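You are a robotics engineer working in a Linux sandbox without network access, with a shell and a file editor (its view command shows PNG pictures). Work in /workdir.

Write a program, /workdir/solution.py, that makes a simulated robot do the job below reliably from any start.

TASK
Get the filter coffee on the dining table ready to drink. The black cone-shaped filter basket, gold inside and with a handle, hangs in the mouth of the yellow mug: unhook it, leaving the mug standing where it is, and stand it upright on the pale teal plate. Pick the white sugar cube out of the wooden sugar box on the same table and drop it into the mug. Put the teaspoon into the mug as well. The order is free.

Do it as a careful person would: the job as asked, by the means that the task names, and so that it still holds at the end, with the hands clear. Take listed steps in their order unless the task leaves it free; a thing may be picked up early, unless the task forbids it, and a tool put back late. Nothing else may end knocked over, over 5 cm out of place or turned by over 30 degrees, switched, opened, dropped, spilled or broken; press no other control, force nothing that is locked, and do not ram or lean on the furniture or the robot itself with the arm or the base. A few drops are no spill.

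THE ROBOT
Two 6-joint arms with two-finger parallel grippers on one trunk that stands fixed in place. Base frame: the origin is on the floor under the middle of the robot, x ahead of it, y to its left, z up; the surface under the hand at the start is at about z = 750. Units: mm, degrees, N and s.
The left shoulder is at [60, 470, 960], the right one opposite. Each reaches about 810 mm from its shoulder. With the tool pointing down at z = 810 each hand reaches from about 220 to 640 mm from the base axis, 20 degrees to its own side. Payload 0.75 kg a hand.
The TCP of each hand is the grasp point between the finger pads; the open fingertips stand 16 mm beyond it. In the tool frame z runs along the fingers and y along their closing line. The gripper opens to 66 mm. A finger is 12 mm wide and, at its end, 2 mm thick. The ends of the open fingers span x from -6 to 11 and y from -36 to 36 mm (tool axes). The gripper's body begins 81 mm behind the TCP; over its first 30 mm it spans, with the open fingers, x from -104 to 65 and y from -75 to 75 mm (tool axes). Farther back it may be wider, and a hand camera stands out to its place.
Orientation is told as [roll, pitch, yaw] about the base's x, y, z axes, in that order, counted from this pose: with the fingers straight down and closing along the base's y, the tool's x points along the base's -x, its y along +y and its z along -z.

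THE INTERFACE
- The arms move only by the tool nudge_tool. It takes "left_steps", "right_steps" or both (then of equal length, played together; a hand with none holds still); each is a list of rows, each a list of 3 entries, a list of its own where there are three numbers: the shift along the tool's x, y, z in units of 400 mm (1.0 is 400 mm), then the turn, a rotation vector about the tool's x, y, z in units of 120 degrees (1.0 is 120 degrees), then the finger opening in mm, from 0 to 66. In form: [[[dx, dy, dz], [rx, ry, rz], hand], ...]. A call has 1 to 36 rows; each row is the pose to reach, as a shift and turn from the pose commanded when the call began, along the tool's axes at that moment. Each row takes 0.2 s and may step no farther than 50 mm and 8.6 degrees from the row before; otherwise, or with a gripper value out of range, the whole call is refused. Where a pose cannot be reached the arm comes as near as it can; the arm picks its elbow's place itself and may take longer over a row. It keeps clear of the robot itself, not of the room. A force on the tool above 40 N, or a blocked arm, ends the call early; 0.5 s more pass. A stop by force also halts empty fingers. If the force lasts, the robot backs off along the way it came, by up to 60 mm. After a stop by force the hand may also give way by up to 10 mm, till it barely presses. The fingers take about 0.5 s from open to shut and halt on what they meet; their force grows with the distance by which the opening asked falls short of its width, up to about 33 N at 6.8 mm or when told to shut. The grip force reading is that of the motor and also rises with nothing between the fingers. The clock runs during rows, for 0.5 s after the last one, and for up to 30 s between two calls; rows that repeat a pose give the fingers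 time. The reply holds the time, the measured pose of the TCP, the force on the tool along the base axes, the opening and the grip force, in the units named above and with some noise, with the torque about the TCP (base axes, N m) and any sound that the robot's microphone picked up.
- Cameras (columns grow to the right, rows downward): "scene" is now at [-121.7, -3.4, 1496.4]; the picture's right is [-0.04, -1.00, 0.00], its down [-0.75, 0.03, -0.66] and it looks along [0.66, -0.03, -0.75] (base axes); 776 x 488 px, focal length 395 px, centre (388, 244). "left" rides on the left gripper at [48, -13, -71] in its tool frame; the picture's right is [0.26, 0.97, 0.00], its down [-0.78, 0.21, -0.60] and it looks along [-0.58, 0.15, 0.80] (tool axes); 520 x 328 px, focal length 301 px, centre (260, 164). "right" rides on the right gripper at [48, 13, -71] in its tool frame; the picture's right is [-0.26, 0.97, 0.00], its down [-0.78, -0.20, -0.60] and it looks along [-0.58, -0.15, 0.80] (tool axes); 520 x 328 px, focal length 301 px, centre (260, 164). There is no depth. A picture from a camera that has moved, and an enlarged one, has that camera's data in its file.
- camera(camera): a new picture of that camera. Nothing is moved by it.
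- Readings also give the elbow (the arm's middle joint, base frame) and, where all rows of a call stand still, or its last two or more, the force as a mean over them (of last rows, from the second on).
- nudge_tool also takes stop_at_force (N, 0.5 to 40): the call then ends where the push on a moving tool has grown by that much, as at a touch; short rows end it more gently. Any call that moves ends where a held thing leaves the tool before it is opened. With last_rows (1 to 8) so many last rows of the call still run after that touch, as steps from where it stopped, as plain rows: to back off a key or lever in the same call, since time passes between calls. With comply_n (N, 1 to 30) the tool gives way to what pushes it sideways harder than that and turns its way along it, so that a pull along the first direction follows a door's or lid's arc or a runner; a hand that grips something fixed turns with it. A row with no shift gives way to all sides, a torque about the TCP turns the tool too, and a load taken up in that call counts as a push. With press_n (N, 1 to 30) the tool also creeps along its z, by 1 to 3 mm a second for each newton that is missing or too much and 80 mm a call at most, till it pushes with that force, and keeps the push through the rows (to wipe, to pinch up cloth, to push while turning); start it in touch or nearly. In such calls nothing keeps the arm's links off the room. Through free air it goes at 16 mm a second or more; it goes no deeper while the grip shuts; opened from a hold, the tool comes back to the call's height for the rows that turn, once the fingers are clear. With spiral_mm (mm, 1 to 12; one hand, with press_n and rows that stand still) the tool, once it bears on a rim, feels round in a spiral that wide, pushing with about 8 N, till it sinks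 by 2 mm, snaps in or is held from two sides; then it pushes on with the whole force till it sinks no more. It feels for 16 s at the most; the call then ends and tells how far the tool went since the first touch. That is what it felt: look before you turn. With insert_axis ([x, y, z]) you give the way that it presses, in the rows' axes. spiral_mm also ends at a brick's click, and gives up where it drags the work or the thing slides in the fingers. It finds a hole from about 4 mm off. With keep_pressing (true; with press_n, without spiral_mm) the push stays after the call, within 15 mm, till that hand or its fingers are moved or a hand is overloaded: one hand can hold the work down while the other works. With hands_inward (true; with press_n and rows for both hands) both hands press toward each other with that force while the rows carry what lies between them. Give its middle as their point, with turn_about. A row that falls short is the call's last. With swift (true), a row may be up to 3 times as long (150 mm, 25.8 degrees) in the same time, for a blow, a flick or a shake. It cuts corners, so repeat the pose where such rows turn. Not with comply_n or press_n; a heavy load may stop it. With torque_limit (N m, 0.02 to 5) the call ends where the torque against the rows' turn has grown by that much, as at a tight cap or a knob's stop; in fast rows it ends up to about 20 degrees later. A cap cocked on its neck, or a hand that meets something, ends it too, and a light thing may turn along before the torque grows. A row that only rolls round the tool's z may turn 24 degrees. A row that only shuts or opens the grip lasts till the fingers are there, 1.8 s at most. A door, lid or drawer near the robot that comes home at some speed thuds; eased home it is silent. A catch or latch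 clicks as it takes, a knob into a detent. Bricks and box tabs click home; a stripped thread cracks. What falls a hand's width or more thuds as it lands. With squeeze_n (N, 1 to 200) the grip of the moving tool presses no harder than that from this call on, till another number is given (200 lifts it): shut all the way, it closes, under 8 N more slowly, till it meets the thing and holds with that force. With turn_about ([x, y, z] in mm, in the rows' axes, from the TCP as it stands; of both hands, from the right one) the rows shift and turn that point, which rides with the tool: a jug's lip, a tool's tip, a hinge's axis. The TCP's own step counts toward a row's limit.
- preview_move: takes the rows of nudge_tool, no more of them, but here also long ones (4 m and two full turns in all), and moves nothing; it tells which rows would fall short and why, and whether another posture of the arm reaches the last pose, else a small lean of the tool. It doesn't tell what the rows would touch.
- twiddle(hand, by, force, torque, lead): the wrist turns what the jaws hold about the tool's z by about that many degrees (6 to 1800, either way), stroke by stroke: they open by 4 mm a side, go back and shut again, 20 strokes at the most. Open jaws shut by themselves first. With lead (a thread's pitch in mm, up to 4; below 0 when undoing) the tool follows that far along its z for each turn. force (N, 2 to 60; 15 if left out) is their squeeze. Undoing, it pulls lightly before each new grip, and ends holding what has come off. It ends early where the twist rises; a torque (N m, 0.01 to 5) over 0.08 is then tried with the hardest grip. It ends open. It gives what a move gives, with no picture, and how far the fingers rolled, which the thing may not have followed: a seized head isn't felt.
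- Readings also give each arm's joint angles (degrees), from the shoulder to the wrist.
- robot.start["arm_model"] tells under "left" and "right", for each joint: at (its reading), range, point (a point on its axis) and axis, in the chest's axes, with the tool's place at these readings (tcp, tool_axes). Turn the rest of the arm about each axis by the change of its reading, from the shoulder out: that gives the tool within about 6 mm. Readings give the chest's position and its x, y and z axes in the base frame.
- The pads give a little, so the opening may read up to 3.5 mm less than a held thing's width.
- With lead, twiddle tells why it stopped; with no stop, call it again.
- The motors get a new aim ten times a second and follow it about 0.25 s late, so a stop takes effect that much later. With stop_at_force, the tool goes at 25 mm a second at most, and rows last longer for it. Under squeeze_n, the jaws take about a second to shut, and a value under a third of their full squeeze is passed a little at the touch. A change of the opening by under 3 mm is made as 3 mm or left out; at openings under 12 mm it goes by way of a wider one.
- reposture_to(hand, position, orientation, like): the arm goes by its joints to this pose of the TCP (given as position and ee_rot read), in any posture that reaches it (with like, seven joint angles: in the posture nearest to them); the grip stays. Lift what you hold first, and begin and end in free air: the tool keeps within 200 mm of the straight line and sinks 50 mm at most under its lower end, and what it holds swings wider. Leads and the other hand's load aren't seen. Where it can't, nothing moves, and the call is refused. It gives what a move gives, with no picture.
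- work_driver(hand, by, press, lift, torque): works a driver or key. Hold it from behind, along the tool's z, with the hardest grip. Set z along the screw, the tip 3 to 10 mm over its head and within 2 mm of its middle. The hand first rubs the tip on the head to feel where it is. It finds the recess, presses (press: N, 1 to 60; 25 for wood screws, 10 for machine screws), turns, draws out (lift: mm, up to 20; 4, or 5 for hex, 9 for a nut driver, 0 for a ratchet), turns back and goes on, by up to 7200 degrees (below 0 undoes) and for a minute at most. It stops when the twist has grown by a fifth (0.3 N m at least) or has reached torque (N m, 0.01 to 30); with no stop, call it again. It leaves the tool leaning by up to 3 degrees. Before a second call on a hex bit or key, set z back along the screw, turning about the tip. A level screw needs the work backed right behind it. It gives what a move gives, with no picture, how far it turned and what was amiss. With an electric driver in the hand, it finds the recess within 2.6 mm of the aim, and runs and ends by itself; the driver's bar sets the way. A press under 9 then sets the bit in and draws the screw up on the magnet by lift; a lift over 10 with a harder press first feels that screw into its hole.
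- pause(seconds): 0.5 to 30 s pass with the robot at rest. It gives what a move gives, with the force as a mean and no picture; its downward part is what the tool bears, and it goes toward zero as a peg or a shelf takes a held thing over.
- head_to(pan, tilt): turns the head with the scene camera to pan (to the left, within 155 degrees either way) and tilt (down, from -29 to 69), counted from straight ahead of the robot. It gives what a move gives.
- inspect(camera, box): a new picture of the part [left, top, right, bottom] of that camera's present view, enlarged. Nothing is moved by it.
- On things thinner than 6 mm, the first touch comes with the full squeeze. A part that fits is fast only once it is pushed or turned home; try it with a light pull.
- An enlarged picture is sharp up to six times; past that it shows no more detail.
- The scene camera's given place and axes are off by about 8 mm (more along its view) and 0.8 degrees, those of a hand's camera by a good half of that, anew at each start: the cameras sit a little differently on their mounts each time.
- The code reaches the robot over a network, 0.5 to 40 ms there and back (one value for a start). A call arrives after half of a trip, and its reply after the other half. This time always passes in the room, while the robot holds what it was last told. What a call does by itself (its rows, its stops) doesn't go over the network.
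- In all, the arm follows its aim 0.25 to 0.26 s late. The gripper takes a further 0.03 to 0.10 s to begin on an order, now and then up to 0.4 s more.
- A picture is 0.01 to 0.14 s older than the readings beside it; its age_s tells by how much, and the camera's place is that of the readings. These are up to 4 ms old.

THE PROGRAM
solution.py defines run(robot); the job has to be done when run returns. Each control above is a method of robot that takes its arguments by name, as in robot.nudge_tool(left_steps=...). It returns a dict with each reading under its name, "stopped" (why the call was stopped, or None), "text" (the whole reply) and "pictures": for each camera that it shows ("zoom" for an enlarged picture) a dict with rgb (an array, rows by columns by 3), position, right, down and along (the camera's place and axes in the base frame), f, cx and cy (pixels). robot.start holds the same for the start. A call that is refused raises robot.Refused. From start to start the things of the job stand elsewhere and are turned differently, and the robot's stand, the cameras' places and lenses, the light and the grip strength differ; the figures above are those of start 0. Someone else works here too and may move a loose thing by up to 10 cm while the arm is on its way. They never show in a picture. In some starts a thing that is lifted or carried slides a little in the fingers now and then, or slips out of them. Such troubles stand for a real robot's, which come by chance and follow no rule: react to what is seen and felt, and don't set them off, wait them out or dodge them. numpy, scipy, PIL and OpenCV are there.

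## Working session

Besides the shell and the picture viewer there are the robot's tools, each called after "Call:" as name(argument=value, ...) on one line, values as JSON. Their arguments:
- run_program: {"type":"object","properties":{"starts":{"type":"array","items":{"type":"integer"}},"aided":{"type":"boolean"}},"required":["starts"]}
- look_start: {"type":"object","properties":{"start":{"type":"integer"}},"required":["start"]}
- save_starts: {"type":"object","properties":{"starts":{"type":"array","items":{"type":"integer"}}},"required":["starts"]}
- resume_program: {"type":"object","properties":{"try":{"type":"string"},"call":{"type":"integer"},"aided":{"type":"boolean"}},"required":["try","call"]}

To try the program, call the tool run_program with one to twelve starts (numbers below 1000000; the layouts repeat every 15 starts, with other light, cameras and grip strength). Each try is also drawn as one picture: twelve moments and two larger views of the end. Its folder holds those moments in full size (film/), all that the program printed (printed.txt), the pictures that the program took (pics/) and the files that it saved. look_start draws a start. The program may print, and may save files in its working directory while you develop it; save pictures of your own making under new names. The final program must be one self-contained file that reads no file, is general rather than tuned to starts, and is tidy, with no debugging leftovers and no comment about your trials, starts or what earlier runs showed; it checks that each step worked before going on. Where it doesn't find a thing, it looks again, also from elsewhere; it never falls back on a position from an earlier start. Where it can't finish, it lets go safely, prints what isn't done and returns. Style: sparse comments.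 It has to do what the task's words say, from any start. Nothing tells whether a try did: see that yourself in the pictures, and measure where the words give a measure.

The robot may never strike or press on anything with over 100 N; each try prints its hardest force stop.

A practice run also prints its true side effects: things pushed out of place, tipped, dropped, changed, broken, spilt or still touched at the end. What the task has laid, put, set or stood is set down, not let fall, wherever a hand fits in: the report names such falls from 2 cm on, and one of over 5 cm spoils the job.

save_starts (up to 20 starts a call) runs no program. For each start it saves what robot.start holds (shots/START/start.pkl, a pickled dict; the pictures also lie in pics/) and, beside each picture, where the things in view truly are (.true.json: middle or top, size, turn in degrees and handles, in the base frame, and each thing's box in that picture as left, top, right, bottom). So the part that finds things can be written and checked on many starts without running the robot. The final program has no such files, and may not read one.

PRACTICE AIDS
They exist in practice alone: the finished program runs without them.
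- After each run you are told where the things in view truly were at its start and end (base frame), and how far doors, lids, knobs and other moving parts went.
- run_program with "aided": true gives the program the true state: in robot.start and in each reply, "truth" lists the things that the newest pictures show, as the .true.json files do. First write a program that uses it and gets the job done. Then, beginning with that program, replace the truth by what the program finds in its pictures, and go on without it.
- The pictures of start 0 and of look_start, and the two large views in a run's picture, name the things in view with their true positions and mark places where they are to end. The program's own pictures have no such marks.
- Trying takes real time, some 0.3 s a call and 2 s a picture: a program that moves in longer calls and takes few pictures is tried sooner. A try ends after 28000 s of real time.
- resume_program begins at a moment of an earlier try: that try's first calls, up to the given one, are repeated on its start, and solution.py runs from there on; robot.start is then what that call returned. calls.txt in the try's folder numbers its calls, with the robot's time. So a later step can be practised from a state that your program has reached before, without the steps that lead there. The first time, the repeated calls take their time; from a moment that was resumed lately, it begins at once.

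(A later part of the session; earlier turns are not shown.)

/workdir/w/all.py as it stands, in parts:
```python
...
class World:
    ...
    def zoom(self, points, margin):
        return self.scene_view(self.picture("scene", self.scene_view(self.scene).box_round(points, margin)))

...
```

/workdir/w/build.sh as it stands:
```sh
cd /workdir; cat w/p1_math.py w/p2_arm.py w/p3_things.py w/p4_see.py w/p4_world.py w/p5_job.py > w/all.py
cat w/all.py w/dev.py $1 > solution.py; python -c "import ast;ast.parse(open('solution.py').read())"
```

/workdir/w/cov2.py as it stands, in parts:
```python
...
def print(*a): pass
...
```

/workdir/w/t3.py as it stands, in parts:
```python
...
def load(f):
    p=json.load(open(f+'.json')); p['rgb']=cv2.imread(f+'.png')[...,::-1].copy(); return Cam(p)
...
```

```bash
cd /workdir; cp solution.py w/clean_v8.py; cp solution.py w/last_good.py; ls runs/044_start81315 runs/044_start81315/film; head -5 runs/044_start81315/calls.txt | cut -c1-250; for s in 81312 81313 81314 81315 81316 81317 81318 81319 81320 81321 81322 81323; do echo == $s; grep -iE "stopped|left the tool|thud|sound|refus" runs/044_start$s/calls.txt | cut -c1-220; done
```

```text
runs/044_start81315:
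calls.txt
film
film.png
pics
printed.txt
solution.py

runs/044_start81315/film:
00_0s.png
01_12s.png
02_27s.png
03_46s.png
04_68s.png
05_83s.png
06_100s.png
07_112s.png
08_133s.png
09_159s.png
10_178s.png
11_205s.png
1 2.8 s nudge_tool
2 5.7 s nudge_tool
3 6.8 s head_to
4 6.8 s camera
5 6.8 s inspect
== 81312
== 81313
== 81314
== 81315
== 81316
== 81317
== 81318
== 81319
== 81320
== 81321
== 81322
== 81323
```

View /workdir/runs/044_start81321/film.png

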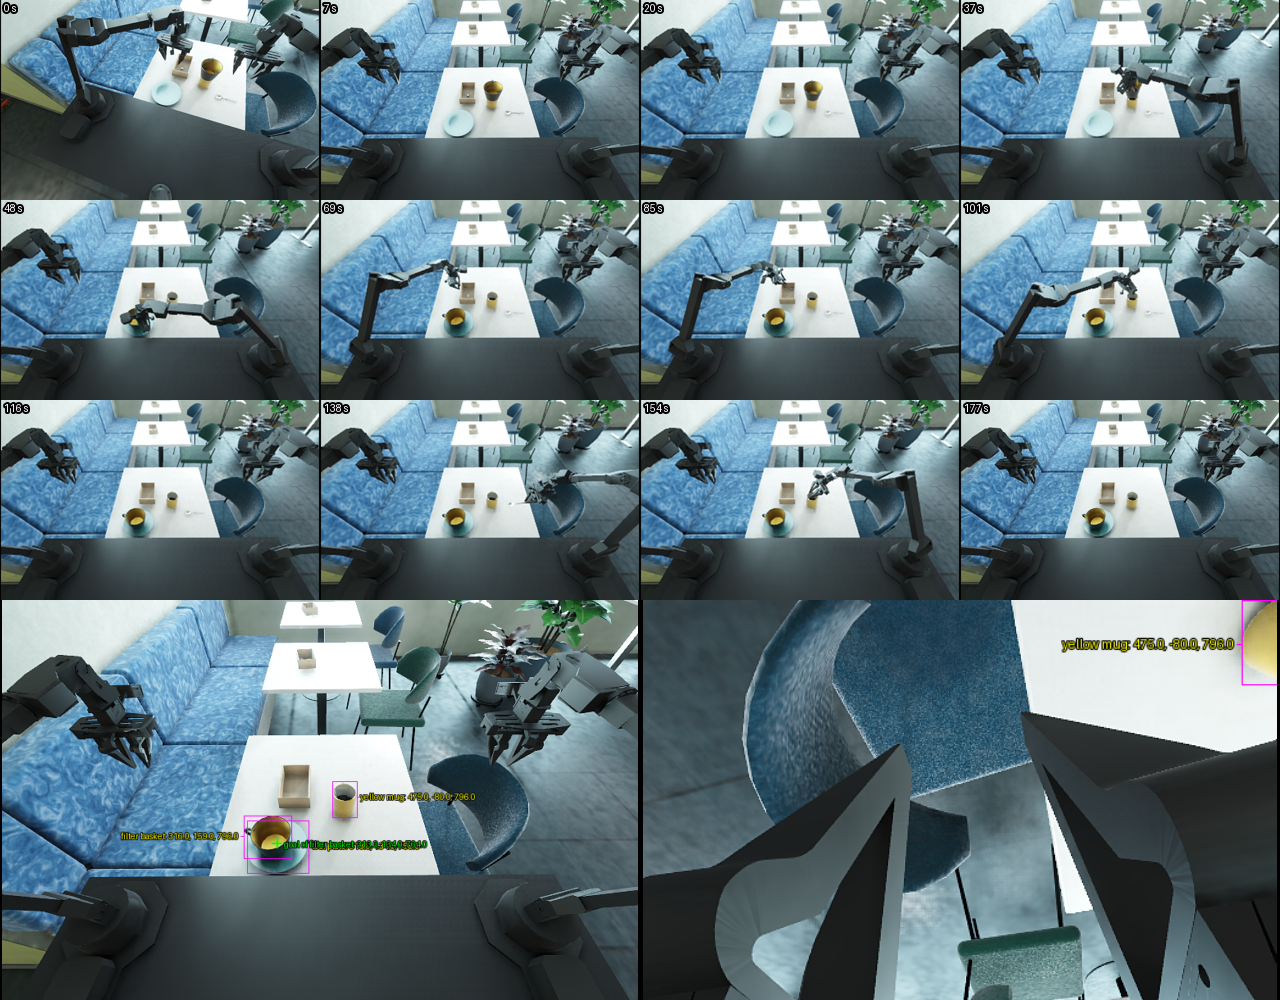

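```bash
cd /workdir; ls runs/044_start81321/pics | tail -4; python - <<'EOF'
import glob,cv2,numpy as np
ims=[]
for s in range(81312,81324):
    f=sorted(glob.glob(f'runs/044_start{s}/pics/*.png'))[-1]
    im=cv2.imread(f); h,w=im.shape[:2]; k=300/max(h,w); im=cv2.resize(im,None,fx=k,fy=k,interpolation=cv2.INTER_AREA)
    c=np.zeros((300,300,3),np.uint8); c[:im.shape[0],:im.shape[1]]=im; cv2.putText(c,str(s),(4,18),0,0.6,(0,0,255),2); ims.append(c)
cv2.imwrite('w/ends_044.png',np.vstack([np.hstack(ims[i:i+4]) for i in (0,4,8)]))
EOF
```

```text
135_zoom.json
135_zoom.png
136_zoom.json
136_zoom.png
```

View /workdir/w/ends_044.png

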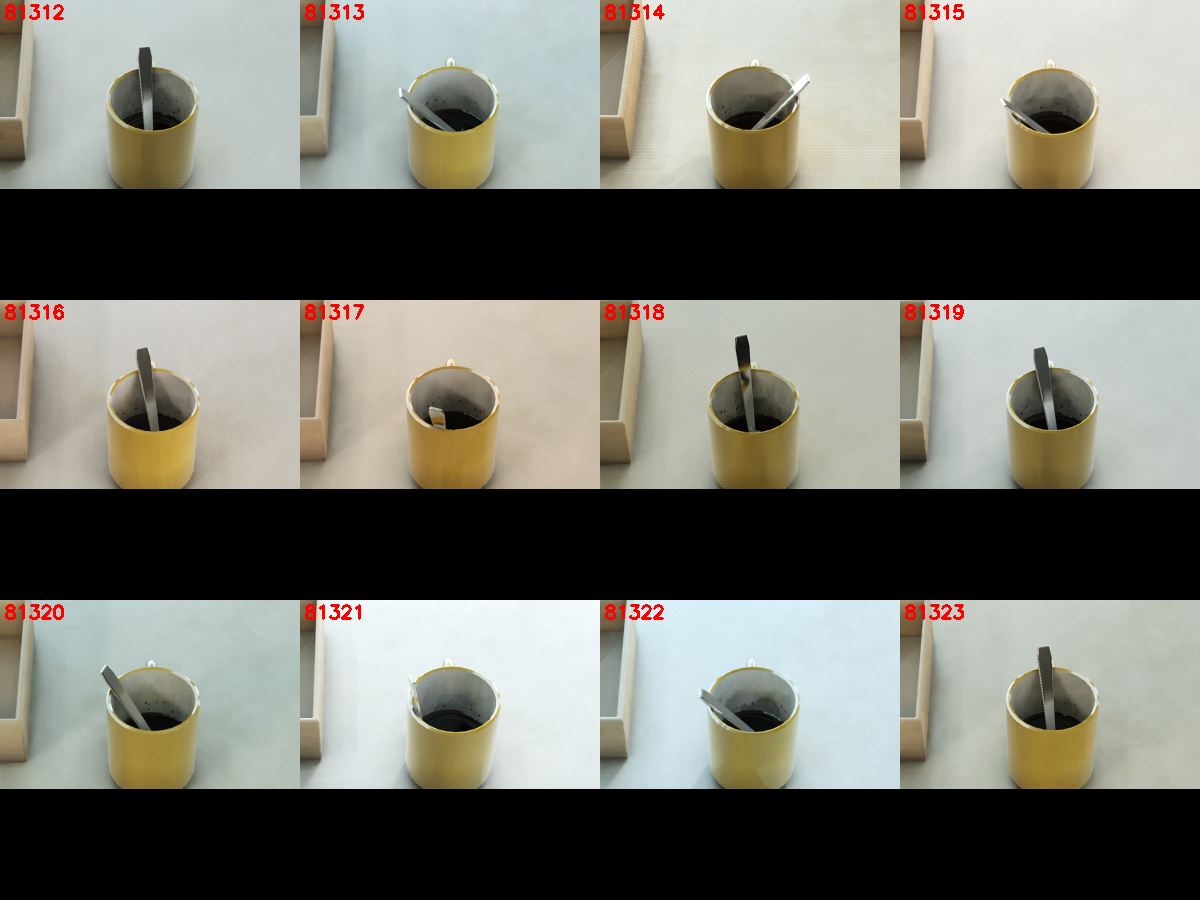

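```bash
cd /workdir; cat runs/044_start81315/pics/$(ls runs/044_start81315/pics | grep zoom.json | tail -1) | head -c 500; echo; python - <<'EOF'
import glob,json,numpy as np,re
for s in (81312,81315,81316,81318,81320,81321):
    out=[]
    for f in sorted(glob.glob(f'runs/044_start{s}/pics/*zoom.json')):
        j=json.load(open(f)); p=np.array(j['position']); a=np.array(j['along'])
        if p[2]<1400:
            t=(p[2]-770)/-a[2]; out.append(f"{f.split('/')[-1][:3]}:({p[0]:.0f},{p[1]:.0f},{p[2]:.0f})")
    print(s,' '.join(out))
EOF
```

```text
{"position": [-123.4, 0.0, 1494.0], "right": [0.0003, -1.0, 0.0], "down": [-0.7669, -0.0003, -0.6418], "along": [0.6418, 0.0002, -0.7669], "f": 2645.4, "cx": 286.0, "cy": 354.9, "age_s": 0.036}
81312 027:(346,-47,1019) 030:(380,-31,989) 032:(402,-24,952) 063:(474,130,913) 065:(501,120,880) 067:(512,120,849) 093:(456,-251,944) 095:(455,-246,896) 098:(455,-231,868)
81315 027:(346,25,1055) 030:(374,24,1019) 060:(515,237,929) 062:(518,210,893) 097:(405,-247,933) 100:(403,-240,889) 103:(404,-222,865) 130:(400,-251,930) 132:(403,-246,889) 136:(403,-228,863)
81316 027:(385,40,1036) 030:(421,31,1002) 060:(465,130,909) 062:(497,127,877) 072:(630,217,1026) 103:(631,217,1025) 107:(561,262,927) 109:(555,229,891) 111:(556,221,858) 134:(450,-241,938) 136:(450,-238,888) 138:(450,-224,864)
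81318 028:(449,148,1049) 030:(445,115,1014) 036:(449,102,975) 066:(480,170,928) 068:(509,168,888) 070:(516,170,856) 091:(454,-195,937) 094:(452,-188,890) 097:(452,-175,863) 123:(494,-210,928) 125:(496,-205,893) 128:(500,-193,864)
81320 027:(388,41,1034) 030:(416,34,1002) 032:(440,26,961) 059:(465,128,908) 061:(496,128,876) 070:(504,157,872) 072:(544,148,847) 074:(563,145,821) 095:(452,-242,939) 098:(452,-235,892) 101:(452,-222,865)
81321 027:(324,-89,1046) 030:(342,-70,1010) 033:(359,-68,968) 062:(513,207,916) 064:(514,172,880) 073:(593,114,950) 075:(598,107,904) 077:(604,90,874) 100:(396,-288,927) 103:(392,-284,884) 106:(393,-268,856)
```

View /workdir/runs/044_start81316/film.png

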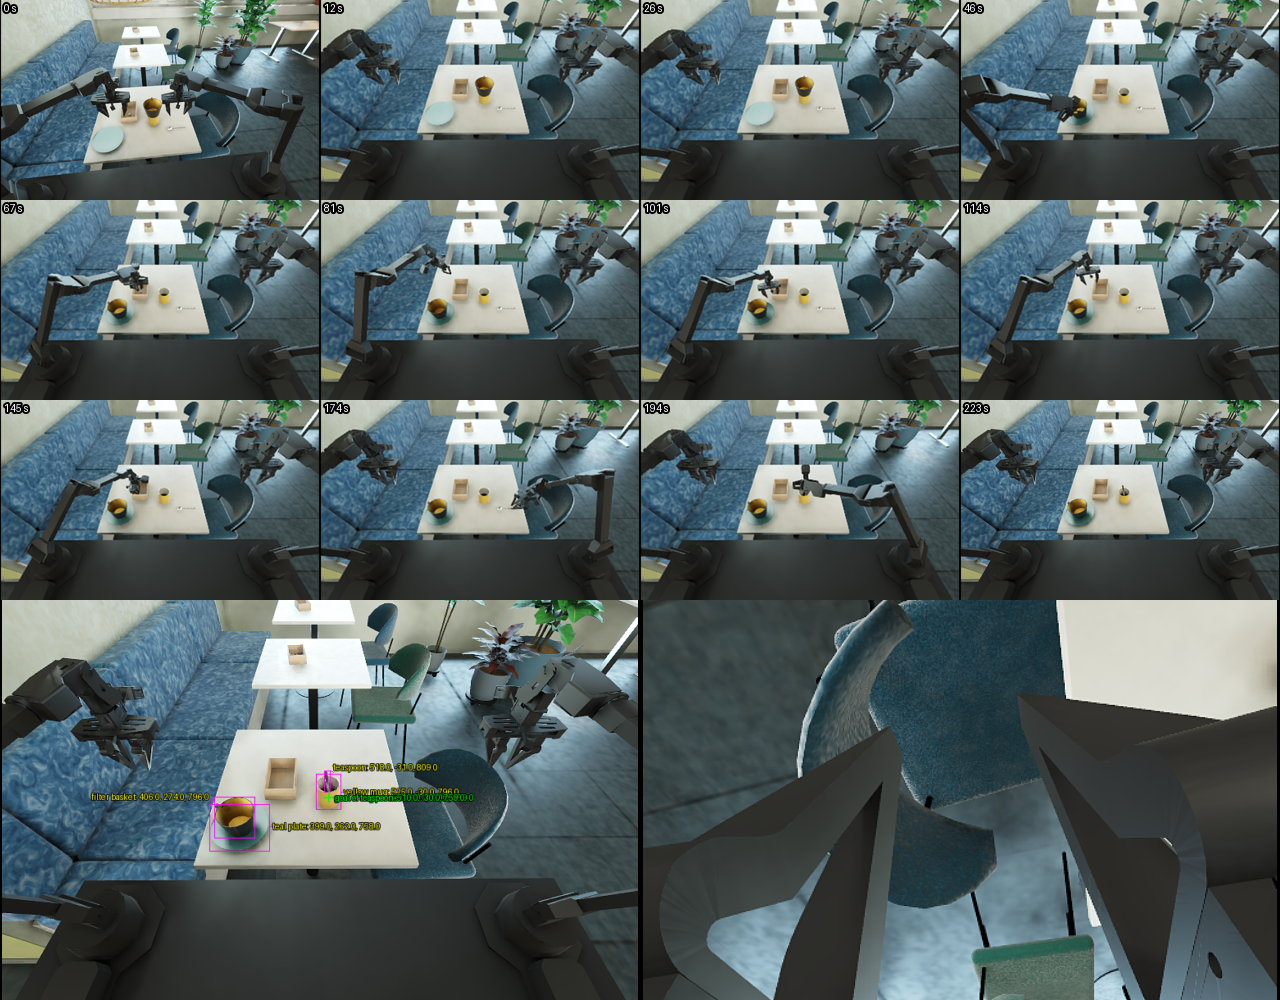

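```bash
cd /workdir; python - <<'EOF'
import glob,cv2,numpy as np
ims=[]
L=[(81316,i) for i in (60,62,72,103)]+[(81315,i) for i in (97,103,130,136)]+[(81318,i) for i in (91,97,123,128)]+[(81320,i) for i in (59,61,70,74)]+[(81321,i) for i in (62,64,73,77)]
for s,i in L:
    im=cv2.imread(f'runs/044_start{s}/pics/{i:03d}_zoom.png'); h,w=im.shape[:2]; k=min(300/w,200/h); im=cv2.resize(im,None,fx=k,fy=k,interpolation=cv2.INTER_AREA)[:200,:300]
    c=np.zeros((200,300,3),np.uint8); c[:im.shape[0],:im.shape[1]]=im; cv2.putText(c,f'{s} #{i}',(4,18),0,0.6,(0,0,255),2); ims.append(c)
cv2.imwrite('w/retries_044.png',np.vstack([np.hstack(ims[i:i+4]) for i in range(0,20,4)]))
EOF
```

```text
(no output)
```

View /workdir/w/retries_044.png

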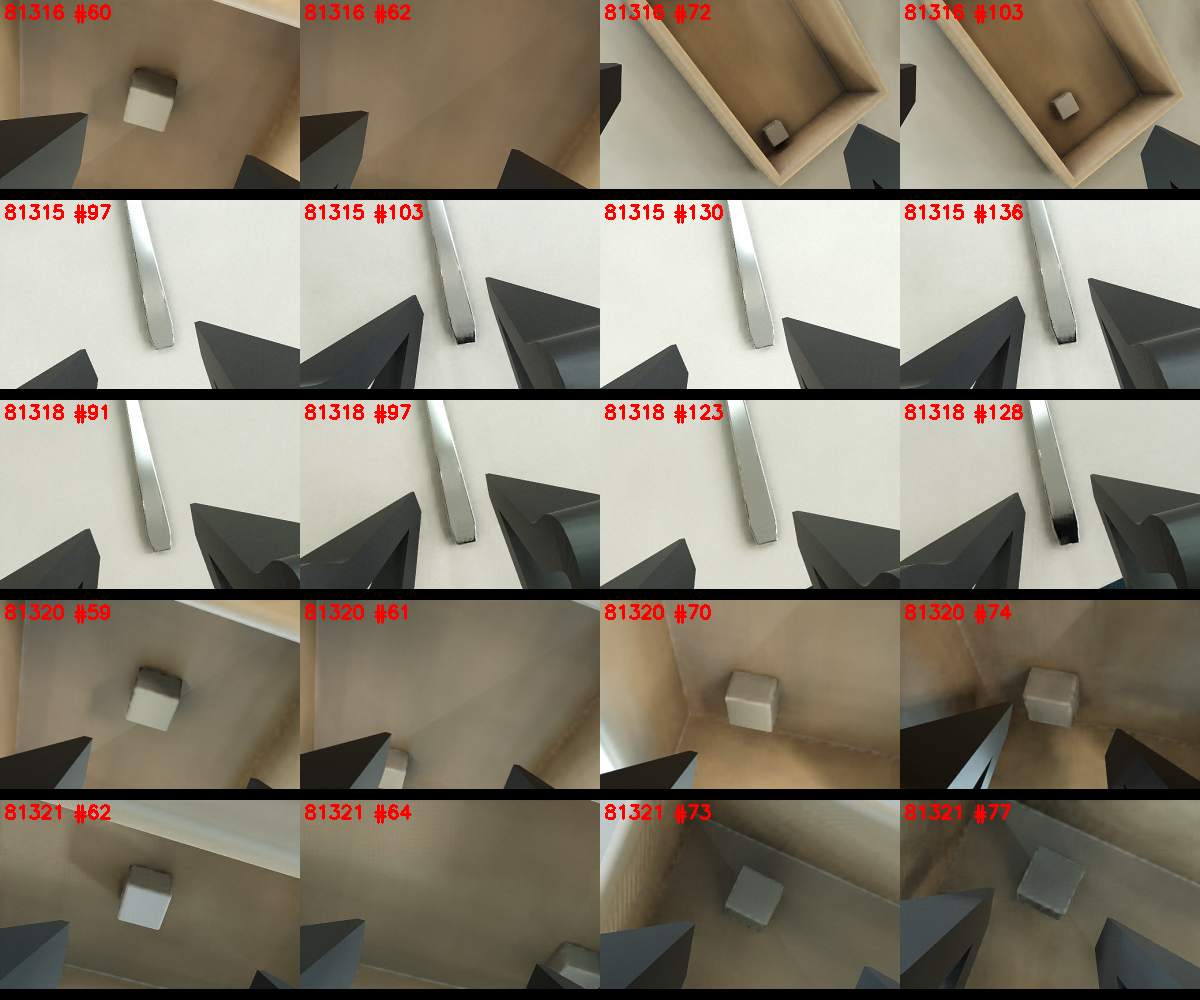

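```bash
cd /workdir; sh w/build.sh
```

```text
(no output)
```

Call:
run_program(starts=[90324,90325,90326,90327,90328,90329,90330,90331,90332,90333,90334,90335])

```text
start 90324: the program ran to its end; ended at 153 s after 104 calls; force stops 0; side effects: none; picture: runs/045_start90324/film.png
truly, at the start (base frame, mm): filter basket middle [524.0, -30.0, 882.0], turned 0.0 degrees; teal plate middle [383.0, 165.0, 758.0], turned -77.0 degrees; sugar cube middle [590.0, 140.0, 762.0], turned 0.0 degrees; yellow mug middle [525.0, -30.0, 796.0], turned 0.0 degrees; teaspoon middle [440.0, -180.0, 753.0], turned 90.0 degrees; wooden sugar box middle [605.0, 140.0, 777.0], turned 0.0 degrees
truly, at the end (base frame, mm): filter basket middle [395.0, 178.0, 796.0], turned 52.0 degrees; teal plate middle [383.0, 165.0, 758.0], turned -77.0 degrees; sugar cube middle [533.0, -22.0, 764.0], turned 153.0 degrees; yellow mug middle [525.0, -30.0, 796.0], turned 0.0 degrees; teaspoon middle [510.0, -23.0, 808.0], turned -101.0 degrees
Done.
cpu 21

start 90325: the program ran to its end; ended at 195 s after 133 calls; force stops 0; side effects: none; picture: runs/045_start90325/film.png
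truly, at the start (base frame, mm): filter basket middle [574.0, -30.0, 882.0], turned 0.0 degrees; teal plate middle [418.0, 157.0, 758.0], turned -87.0 degrees; sugar cube middle [640.0, 140.0, 762.0], turned 0.0 degrees; yellow mug middle [575.0, -30.0, 796.0], turned 0.0 degrees; teaspoon middle [490.0, -180.0, 753.0], turned 90.0 degrees; wooden sugar box middle [655.0, 140.0, 777.0], turned 0.0 degrees
truly, at the end (base frame, mm): filter basket middle [428.0, 165.0, 796.0], turned 42.0 degrees; teal plate middle [418.0, 157.0, 758.0], turned -87.0 degrees; sugar cube middle [567.0, -19.0, 764.0], turned 5.0 degrees; yellow mug middle [575.0, -30.0, 796.0], turned 0.0 degrees; teaspoon middle [560.0, -37.0, 808.0], turned 99.0 degrees
Done.
cpu 27

start 90326: the program ran to its end; ended at 156 s after 108 calls; force stops 0; side effects: none; picture: runs/045_start90326/film.png
truly, at the start (base frame, mm): filter basket middle [574.0, 20.0, 882.0], turned 0.0 degrees; teal plate middle [426.0, 305.0, 758.0], turned -89.0 degrees; sugar cube middle [640.0, 190.0, 762.0], turned 0.0 degrees; yellow mug middle [575.0, 20.0, 796.0], turned 0.0 degrees; teaspoon middle [490.0, -130.0, 753.0], turned 90.0 degrees
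truly, at the end (base frame, mm): filter basket middle [437.0, 321.0, 796.0], turned 61.0 degrees; teal plate middle [426.0, 305.0, 758.0], turned -89.0 degrees; sugar cube middle [583.0, 14.0, 762.0], turned -17.0 degrees; yellow mug middle [575.0, 20.0, 796.0], turned 0.0 degrees; teaspoon middle [554.0, 25.0, 809.0], turned -71.0 degrees
Done.
cpu 20

start 90327: the program ran to its end; ended at 164 s after 108 calls; force stops 0; side effects: none; picture: runs/045_start90327/film.png
truly, at the start (base frame, mm): filter basket middle [524.0, -30.0, 882.0], turned 0.0 degrees; teal plate middle [348.0, 175.0, 758.0], turned 68.0 degrees; sugar cube middle [590.0, 140.0, 762.0], turned 0.0 degrees; yellow mug middle [525.0, -30.0, 796.0], turned 0.0 degrees; teaspoon middle [440.0, -180.0, 753.0], turned 90.0 degrees; wooden sugar box middle [605.0, 140.0, 777.0], turned 0.0 degrees
truly, at the end (base frame, mm): filter basket middle [363.0, 161.0, 796.0], turned -45.0 degrees; teal plate middle [348.0, 175.0, 758.0], turned 68.0 degrees; sugar cube middle [535.0, -25.0, 764.0], turned -74.0 degrees; yellow mug middle [525.0, -30.0, 796.0], turned 0.0 degrees; teaspoon middle [496.0, -26.0, 812.0], turned -5.0 degrees
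Done.
cpu 21

start 90328: the program ran to its end; ended at 161 s after 112 calls; force stops 0; side effects: none; picture: runs/045_start90328/film.png
truly, at the start (base frame, mm): filter basket middle [474.0, -30.0, 882.0], turned 0.0 degrees; teal plate middle [318.0, 245.0, 758.0], turned 82.0 degrees; sugar cube middle [540.0, 140.0, 762.0], turned 0.0 degrees; yellow mug middle [475.0, -30.0, 796.0], turned 0.0 degrees; teaspoon middle [390.0, -180.0, 753.0], turned 90.0 degrees; wooden sugar box middle [555.0, 140.0, 777.0], turned 0.0 degrees
truly, at the end (base frame, mm): filter basket middle [330.0, 265.0, 796.0], turned 60.0 degrees; teal plate middle [318.0, 245.0, 758.0], turned 82.0 degrees; yellow mug middle [475.0, -30.0, 796.0], turned 0.0 degrees; teaspoon middle [468.0, -31.0, 809.0], turned -161.0 degrees
Done.
cpu 21

start 90329: the program ran to its end; ended at 147 s after 101 calls; force stops 0; side effects: none; picture: runs/045_start90329/film.png
truly, at the start (base frame, mm): filter basket middle [524.0, 20.0, 882.0], turned 0.0 degrees; teal plate middle [341.0, 232.0, 758.0], turned -94.0 degrees; sugar cube middle [590.0, 190.0, 762.0], turned 0.0 degrees; yellow mug middle [525.0, 20.0, 796.0], turned 0.0 degrees; teaspoon middle [440.0, -130.0, 753.0], turned 90.0 degrees; wooden sugar box middle [605.0, 190.0, 777.0], turned 0.0 degrees
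truly, at the end (base frame, mm): filter basket middle [355.0, 238.0, 796.0], turned 29.0 degrees; teal plate middle [341.0, 232.0, 758.0], turned -94.0 degrees; yellow mug middle [525.0, 20.0, 796.0], turned 0.0 degrees; teaspoon middle [511.0, 9.0, 810.0], turned 99.0 degrees
Done.
cpu 20

start 90330: the program ran to its end; ended at 150 s after 101 calls; force stops 0; side effects: none; picture: runs/045_start90330/film.png
truly, at the start (base frame, mm): filter basket middle [474.0, -30.0, 882.0], turned 0.0 degrees; teal plate middle [328.0, 269.0, 758.0], turned -30.0 degrees; sugar cube middle [540.0, 140.0, 762.0], turned 0.0 degrees; yellow mug middle [475.0, -30.0, 796.0], turned 0.0 degrees; teaspoon middle [390.0, -180.0, 753.0], turned 90.0 degrees; wooden sugar box middle [555.0, 140.0, 777.0], turned 0.0 degrees
truly, at the end (base frame, mm): filter basket middle [338.0, 289.0, 796.0], turned 70.0 degrees; teal plate middle [328.0, 269.0, 758.0], turned -30.0 degrees; yellow mug middle [475.0, -30.0, 796.0], turned 0.0 degrees; teaspoon middle [465.0, -23.0, 809.0], turned -88.0 degrees
Done.
cpu 19

start 90331: the program ran to its end; ended at 167 s after 113 calls; force stops 0; side effects: none; picture: runs/045_start90331/film.png
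truly, at the start (base frame, mm): filter basket middle [524.0, -30.0, 882.0], turned 0.0 degrees; teal plate middle [399.0, 262.0, 758.0], turned 176.0 degrees; sugar cube middle [590.0, 140.0, 762.0], turned 0.0 degrees; yellow mug middle [525.0, -30.0, 796.0], turned 0.0 degrees; teaspoon middle [440.0, -180.0, 753.0], turned 90.0 degrees; wooden sugar box middle [605.0, 140.0, 777.0], turned 0.0 degrees
truly, at the end (base frame, mm): filter basket middle [409.0, 274.0, 796.0], turned 60.0 degrees; teal plate middle [399.0, 262.0, 758.0], turned 176.0 degrees; yellow mug middle [525.0, -30.0, 796.0], turned 0.0 degrees; teaspoon middle [518.0, -26.0, 809.0], turned 175.0 degrees
Done.
cpu 24

start 90332: the program ran to its end; ended at 150 s after 101 calls; force stops 0; side effects: none; picture: runs/045_start90332/film.png
truly, at the start (base frame, mm): filter basket middle [524.0, -30.0, 882.0], turned 0.0 degrees; teal plate middle [350.0, 278.0, 758.0], turned -105.0 degrees; sugar cube middle [590.0, 140.0, 762.0], turned 0.0 degrees; yellow mug middle [525.0, -30.0, 796.0], turned 0.0 degrees; teaspoon middle [440.0, -180.0, 753.0], turned 90.0 degrees; wooden sugar box middle [605.0, 140.0, 777.0], turned 0.0 degrees
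truly, at the end (base frame, mm): filter basket middle [358.0, 289.0, 796.0], turned 60.0 degrees; teal plate middle [350.0, 278.0, 758.0], turned -105.0 degrees; sugar cube middle [529.0, -17.0, 764.0], turned 12.0 degrees; yellow mug middle [525.0, -30.0, 796.0], turned 0.0 degrees; teaspoon middle [513.0, -23.0, 809.0], turned -88.0 degrees
Done.
cpu 21

start 90333: the program ran to its end; ended at 156 s after 101 calls; force stops 0; side effects: none; picture: runs/045_start90333/film.png
truly, at the start (base frame, mm): filter basket middle [524.0, 20.0, 882.0], turned 0.0 degrees; teal plate middle [340.0, 212.0, 758.0], turned 174.0 degrees; sugar cube middle [590.0, 190.0, 762.0], turned 0.0 degrees; yellow mug middle [525.0, 20.0, 796.0], turned 0.0 degrees; teaspoon middle [440.0, -130.0, 753.0], turned 90.0 degrees
truly, at the end (base frame, mm): filter basket middle [351.0, 203.0, 796.0], turned -32.0 degrees; teal plate middle [340.0, 212.0, 758.0], turned 174.0 degrees; yellow mug middle [525.0, 20.0, 796.0], turned 0.0 degrees; teaspoon middle [513.0, 5.0, 815.0], turned 106.0 degrees
Done.
cpu 20

start 90334: the program ran to its end; ended at 155 s after 106 calls; force stops 0; side effects: none; picture: runs/045_start90334/film.png
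truly, at the start (base frame, mm): filter basket middle [524.0, -30.0, 882.0], turned 0.0 degrees; teal plate middle [383.0, 158.0, 758.0], turned -88.0 degrees; sugar cube middle [590.0, 140.0, 762.0], turned 0.0 degrees; yellow mug middle [525.0, -30.0, 796.0], turned 0.0 degrees; teaspoon middle [440.0, -180.0, 753.0], turned 90.0 degrees; wooden sugar box middle [605.0, 140.0, 777.0], turned 0.0 degrees
truly, at the end (base frame, mm): filter basket middle [391.0, 167.0, 796.0], turned 39.0 degrees; teal plate middle [383.0, 158.0, 758.0], turned -88.0 degrees; sugar cube middle [516.0, -19.0, 762.0], turned -25.0 degrees; yellow mug middle [525.0, -30.0, 796.0], turned 0.0 degrees; teaspoon middle [513.0, -23.0, 809.0], turned -96.0 degrees
Done.
cpu 21

start 90335: the program ran to its end; ended at 149 s after 101 calls; force stops 0; side effects: none; picture: runs/045_start90335/film.png
truly, at the start (base frame, mm): filter basket middle [524.0, -30.0, 882.0], turned 0.0 degrees; teal plate middle [365.0, 266.0, 758.0], turned -75.0 degrees; sugar cube middle [590.0, 140.0, 762.0], turned 0.0 degrees; yellow mug middle [525.0, -30.0, 796.0], turned 0.0 degrees; teaspoon middle [440.0, -180.0, 753.0], turned 90.0 degrees; wooden sugar box middle [605.0, 140.0, 777.0], turned 0.0 degrees
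truly, at the end (base frame, mm): filter basket middle [372.0, 277.0, 796.0], turned 60.0 degrees; teal plate middle [365.0, 266.0, 758.0], turned -75.0 degrees; sugar cube middle [528.0, -23.0, 764.0], turned -23.0 degrees; yellow mug middle [525.0, -30.0, 796.0], turned 0.0 degrees; teaspoon middle [517.0, -29.0, 809.0], turned -169.0 degrees
Done.
cpu 20
```

Call:
run_program(starts=[90336,90337,90338,90339,90340,90341,90342,90343,90344,90345,90346,90347])

```text
start 90336: the program ran to its end; ended at 156 s after 105 calls; force stops 0; side effects: none; picture: runs/046_start90336/film.png
truly, at the start (base frame, mm): filter basket middle [474.0, -80.0, 882.0], turned 0.0 degrees; teal plate middle [313.0, 134.0, 758.0], turned -30.0 degrees; sugar cube middle [540.0, 90.0, 762.0], turned 0.0 degrees; yellow mug middle [475.0, -80.0, 796.0], turned 0.0 degrees; teaspoon middle [390.0, -230.0, 753.0], turned 90.0 degrees; wooden sugar box middle [555.0, 90.0, 777.0], turned 0.0 degrees
truly, at the end (base frame, mm): filter basket middle [318.0, 156.0, 796.0], turned 74.0 degrees; teal plate middle [313.0, 134.0, 758.0], turned -30.0 degrees; yellow mug middle [475.0, -80.0, 796.0], turned 0.0 degrees; teaspoon middle [460.0, -73.0, 808.0], turned -78.0 degrees
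Done.
cpu 21

start 90337: the program ran to its end; ended at 146 s after 96 calls; force stops 0; side effects: none; picture: runs/046_start90337/film.png
truly, at the start (base frame, mm): filter basket middle [474.0, -30.0, 882.0], turned 0.0 degrees; teal plate middle [307.0, 278.0, 758.0], turned 75.0 degrees; sugar cube middle [540.0, 140.0, 762.0], turned 0.0 degrees; yellow mug middle [475.0, -30.0, 796.0], turned 0.0 degrees; teaspoon middle [390.0, -180.0, 753.0], turned 90.0 degrees; wooden sugar box middle [555.0, 140.0, 777.0], turned 0.0 degrees
truly, at the end (base frame, mm): filter basket middle [320.0, 296.0, 796.0], turned 69.0 degrees; teal plate middle [307.0, 278.0, 758.0], turned 75.0 degrees; sugar cube middle [461.0, -19.0, 762.0], turned 40.0 degrees; yellow mug middle [475.0, -30.0, 796.0], turned 0.0 degrees; teaspoon middle [459.0, -24.0, 808.0], turned -73.0 degrees
Done.
cpu 21

start 90338: the program ran to its end; ended at 148 s after 99 calls; force stops 0; side effects: none; picture: runs/046_start90338/film.png
truly, at the start (base frame, mm): filter basket middle [524.0, -30.0, 882.0], turned 0.0 degrees; teal plate middle [371.0, 238.0, 758.0], turned 137.0 degrees; sugar cube middle [590.0, 140.0, 762.0], turned 0.0 degrees; yellow mug middle [525.0, -30.0, 796.0], turned 0.0 degrees; teaspoon middle [440.0, -180.0, 753.0], turned 90.0 degrees; wooden sugar box middle [605.0, 140.0, 777.0], turned 0.0 degrees
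truly, at the end (base frame, mm): filter basket middle [381.0, 248.0, 796.0], turned 51.0 degrees; teal plate middle [371.0, 238.0, 758.0], turned 137.0 degrees; sugar cube middle [529.0, -22.0, 764.0], turned -18.0 degrees; yellow mug middle [525.0, -30.0, 796.0], turned 0.0 degrees; teaspoon middle [516.0, -27.0, 808.0], turned -176.0 degrees
Done.
cpu 20

start 90339: the program ran to its end; ended at 167 s after 111 calls; force stops 0; side effects: none; picture: runs/046_start90339/film.png
truly, at the start (base frame, mm): filter basket middle [524.0, -30.0, 882.0], turned 0.0 degrees; teal plate middle [383.0, 165.0, 758.0], turned -77.0 degrees; sugar cube middle [590.0, 140.0, 762.0], turned 0.0 degrees; yellow mug middle [525.0, -30.0, 796.0], turned 0.0 degrees; teaspoon middle [440.0, -180.0, 753.0], turned 90.0 degrees
truly, at the end (base frame, mm): filter basket middle [392.0, 178.0, 796.0], turned 54.0 degrees; teal plate middle [383.0, 165.0, 758.0], turned -77.0 degrees; sugar cube middle [527.0, -30.0, 762.0], turned -50.0 degrees; yellow mug middle [525.0, -30.0, 796.0], turned 0.0 degrees; teaspoon middle [513.0, -24.0, 809.0], turned -104.0 degrees
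Done.
cpu 24

start 90340: the program ran to its end; ended at 191 s after 134 calls; force stops 0; side effects: none; picture: runs/046_start90340/film.png
truly, at the start (base frame, mm): filter basket middle [574.0, -30.0, 882.0], turned 0.0 degrees; teal plate middle [418.0, 157.0, 758.0], turned -87.0 degrees; sugar cube middle [640.0, 140.0, 762.0], turned 0.0 degrees; yellow mug middle [575.0, -30.0, 796.0], turned 0.0 degrees; teaspoon middle [490.0, -180.0, 753.0], turned 90.0 degrees; wooden sugar box middle [655.0, 140.0, 777.0], turned 0.0 degrees
truly, at the end (base frame, mm): filter basket middle [432.0, 168.0, 796.0], turned 42.0 degrees; teal plate middle [418.0, 157.0, 758.0], turned -87.0 degrees; sugar cube middle [579.0, -19.0, 764.0], turned -18.0 degrees; yellow mug middle [575.0, -30.0, 796.0], turned 0.0 degrees; teaspoon middle [563.0, -55.0, 817.0], turned 92.0 degrees
  #89 !! stopped in row 7 (right hand): the held thing left the tool; the commanded pose is now the measured one []
Done.
cpu 26

start 90341: the program ran to its end; ended at 163 s after 105 calls; force stops 0; side effects: none; picture: runs/046_start90341/film.png
truly, at the start (base frame, mm): filter basket middle [574.0, 20.0, 882.0], turned 0.0 degrees; teal plate middle [426.0, 305.0, 758.0], turned -89.0 degrees; sugar cube middle [640.0, 190.0, 762.0], turned 0.0 degrees; yellow mug middle [575.0, 20.0, 796.0], turned 0.0 degrees; teaspoon middle [490.0, -130.0, 753.0], turned 90.0 degrees
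truly, at the end (base frame, mm): filter basket middle [441.0, 288.0, 796.0], turned -30.0 degrees; teal plate middle [426.0, 305.0, 758.0], turned -89.0 degrees; sugar cube middle [573.0, 21.0, 762.0], turned -39.0 degrees; yellow mug middle [575.0, 20.0, 796.0], turned 0.0 degrees; teaspoon middle [553.0, 17.0, 808.0], turned 9.0 degrees
Done.
cpu 22

start 90342: the program ran to its end; ended at 162 s after 107 calls; force stops 0; side effects: none; picture: runs/046_start90342/film.png
truly, at the start (base frame, mm): filter basket middle [524.0, -30.0, 882.0], turned 0.0 degrees; teal plate middle [348.0, 175.0, 758.0], turned 68.0 degrees; sugar cube middle [590.0, 140.0, 762.0], turned 0.0 degrees; yellow mug middle [525.0, -30.0, 796.0], turned 0.0 degrees; teaspoon middle [440.0, -180.0, 753.0], turned 90.0 degrees; wooden sugar box middle [605.0, 140.0, 777.0], turned 0.0 degrees
truly, at the end (base frame, mm): filter basket middle [360.0, 156.0, 796.0], turned -47.0 degrees; teal plate middle [348.0, 175.0, 758.0], turned 68.0 degrees; sugar cube middle [530.0, -40.0, 762.0], turned -34.0 degrees; yellow mug middle [525.0, -30.0, 796.0], turned 0.0 degrees; teaspoon middle [494.0, -24.0, 813.0], turned -15.0 degrees
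Done.
cpu 20

start 90343: the program ran to its end; ended at 149 s after 104 calls; force stops 0; side effects: none; picture: runs/046_start90343/film.png
truly, at the start (base frame, mm): filter basket middle [474.0, -30.0, 882.0], turned 0.0 degrees; teal plate middle [318.0, 245.0, 758.0], turned 82.0 degrees; sugar cube middle [540.0, 140.0, 762.0], turned 0.0 degrees; yellow mug middle [475.0, -30.0, 796.0], turned 0.0 degrees; teaspoon middle [390.0, -180.0, 753.0], turned 90.0 degrees; wooden sugar box middle [555.0, 140.0, 777.0], turned 0.0 degrees
truly, at the end (base frame, mm): filter basket middle [331.0, 265.0, 796.0], turned 60.0 degrees; teal plate middle [318.0, 245.0, 758.0], turned 82.0 degrees; yellow mug middle [475.0, -30.0, 796.0], turned 0.0 degrees; teaspoon middle [468.0, -32.0, 808.0], turned -156.0 degrees
Done.
cpu 20

start 90344: the program ran to its end; ended at 163 s after 114 calls; force stops 0; side effects: none; picture: runs/046_start90344/film.png
truly, at the start (base frame, mm): filter basket middle [524.0, 20.0, 882.0], turned 0.0 degrees; teal plate middle [341.0, 232.0, 758.0], turned -94.0 degrees; sugar cube middle [590.0, 190.0, 762.0], turned 0.0 degrees; yellow mug middle [525.0, 20.0, 796.0], turned 0.0 degrees; teaspoon middle [440.0, -130.0, 753.0], turned 90.0 degrees
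truly, at the end (base frame, mm): filter basket middle [354.0, 239.0, 796.0], turned 31.0 degrees; teal plate middle [341.0, 232.0, 758.0], turned -94.0 degrees; sugar cube middle [512.0, 32.0, 762.0], turned 42.0 degrees; yellow mug middle [525.0, 20.0, 796.0], turned 0.0 degrees; teaspoon middle [513.0, 13.0, 808.0], turned 94.0 degrees
Done.
cpu 21

start 90345: the program ran to its end; ended at 159 s after 107 calls; force stops 0; side effects: none; picture: runs/046_start90345/film.png
truly, at the start (base frame, mm): filter basket middle [474.0, -30.0, 882.0], turned 0.0 degrees; teal plate middle [328.0, 269.0, 758.0], turned -30.0 degrees; sugar cube middle [540.0, 140.0, 762.0], turned 0.0 degrees; yellow mug middle [475.0, -30.0, 796.0], turned 0.0 degrees; teaspoon middle [390.0, -180.0, 753.0], turned 90.0 degrees; wooden sugar box middle [555.0, 140.0, 777.0], turned 0.0 degrees
truly, at the end (base frame, mm): filter basket middle [339.0, 289.0, 796.0], turned 68.0 degrees; teal plate middle [328.0, 269.0, 758.0], turned -30.0 degrees; sugar cube middle [479.0, -29.0, 764.0], turned 143.0 degrees; yellow mug middle [475.0, -30.0, 796.0], turned 0.0 degrees; teaspoon middle [462.0, -23.0, 809.0], turned -91.0 degrees
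Done.
cpu 21

start 90346: the program ran to its end; ended at 150 s after 103 calls; force stops 0; side effects: none; picture: runs/046_start90346/film.png
truly, at the start (base frame, mm): filter basket middle [524.0, -30.0, 882.0], turned 0.0 degrees; teal plate middle [399.0, 262.0, 758.0], turned 176.0 degrees; sugar cube middle [590.0, 140.0, 762.0], turned 0.0 degrees; yellow mug middle [525.0, -30.0, 796.0], turned 0.0 degrees; teaspoon middle [440.0, -180.0, 753.0], turned 90.0 degrees; wooden sugar box middle [605.0, 140.0, 777.0], turned 0.0 degrees
truly, at the end (base frame, mm): filter basket middle [407.0, 276.0, 796.0], turned 60.0 degrees; teal plate middle [399.0, 262.0, 758.0], turned 176.0 degrees; sugar cube middle [518.0, -31.0, 762.0], turned -63.0 degrees; yellow mug middle [525.0, -35.0, 796.0], turned -16.0 degrees; teaspoon middle [543.0, 24.0, 753.0], turned -61.0 degrees
  #96 !! stopped in row 2 (right hand): the held thing left the tool; the commanded pose is now the measured one []
Done.
cpu 21

start 90347: the program ran to its end; ended at 154 s after 103 calls; force stops 0; side effects: none; picture: runs/046_start90347/film.png
truly, at the start (base frame, mm): filter basket middle [524.0, -30.0, 882.0], turned 0.0 degrees; teal plate middle [350.0, 278.0, 758.0], turned -105.0 degrees; sugar cube middle [590.0, 140.0, 762.0], turned 0.0 degrees; yellow mug middle [525.0, -30.0, 796.0], turned 0.0 degrees; teaspoon middle [440.0, -180.0, 753.0], turned 90.0 degrees; wooden sugar box middle [605.0, 140.0, 777.0], turned 0.0 degrees
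truly, at the end (base frame, mm): filter basket middle [362.0, 259.0, 796.0], turned -30.0 degrees; teal plate middle [350.0, 278.0, 758.0], turned -105.0 degrees; sugar cube middle [525.0, -19.0, 764.0], turned 10.0 degrees; yellow mug middle [525.0, -30.0, 796.0], turned 0.0 degrees; teaspoon middle [513.0, -23.0, 809.0], turned -96.0 degrees
Done.
cpu 20
```

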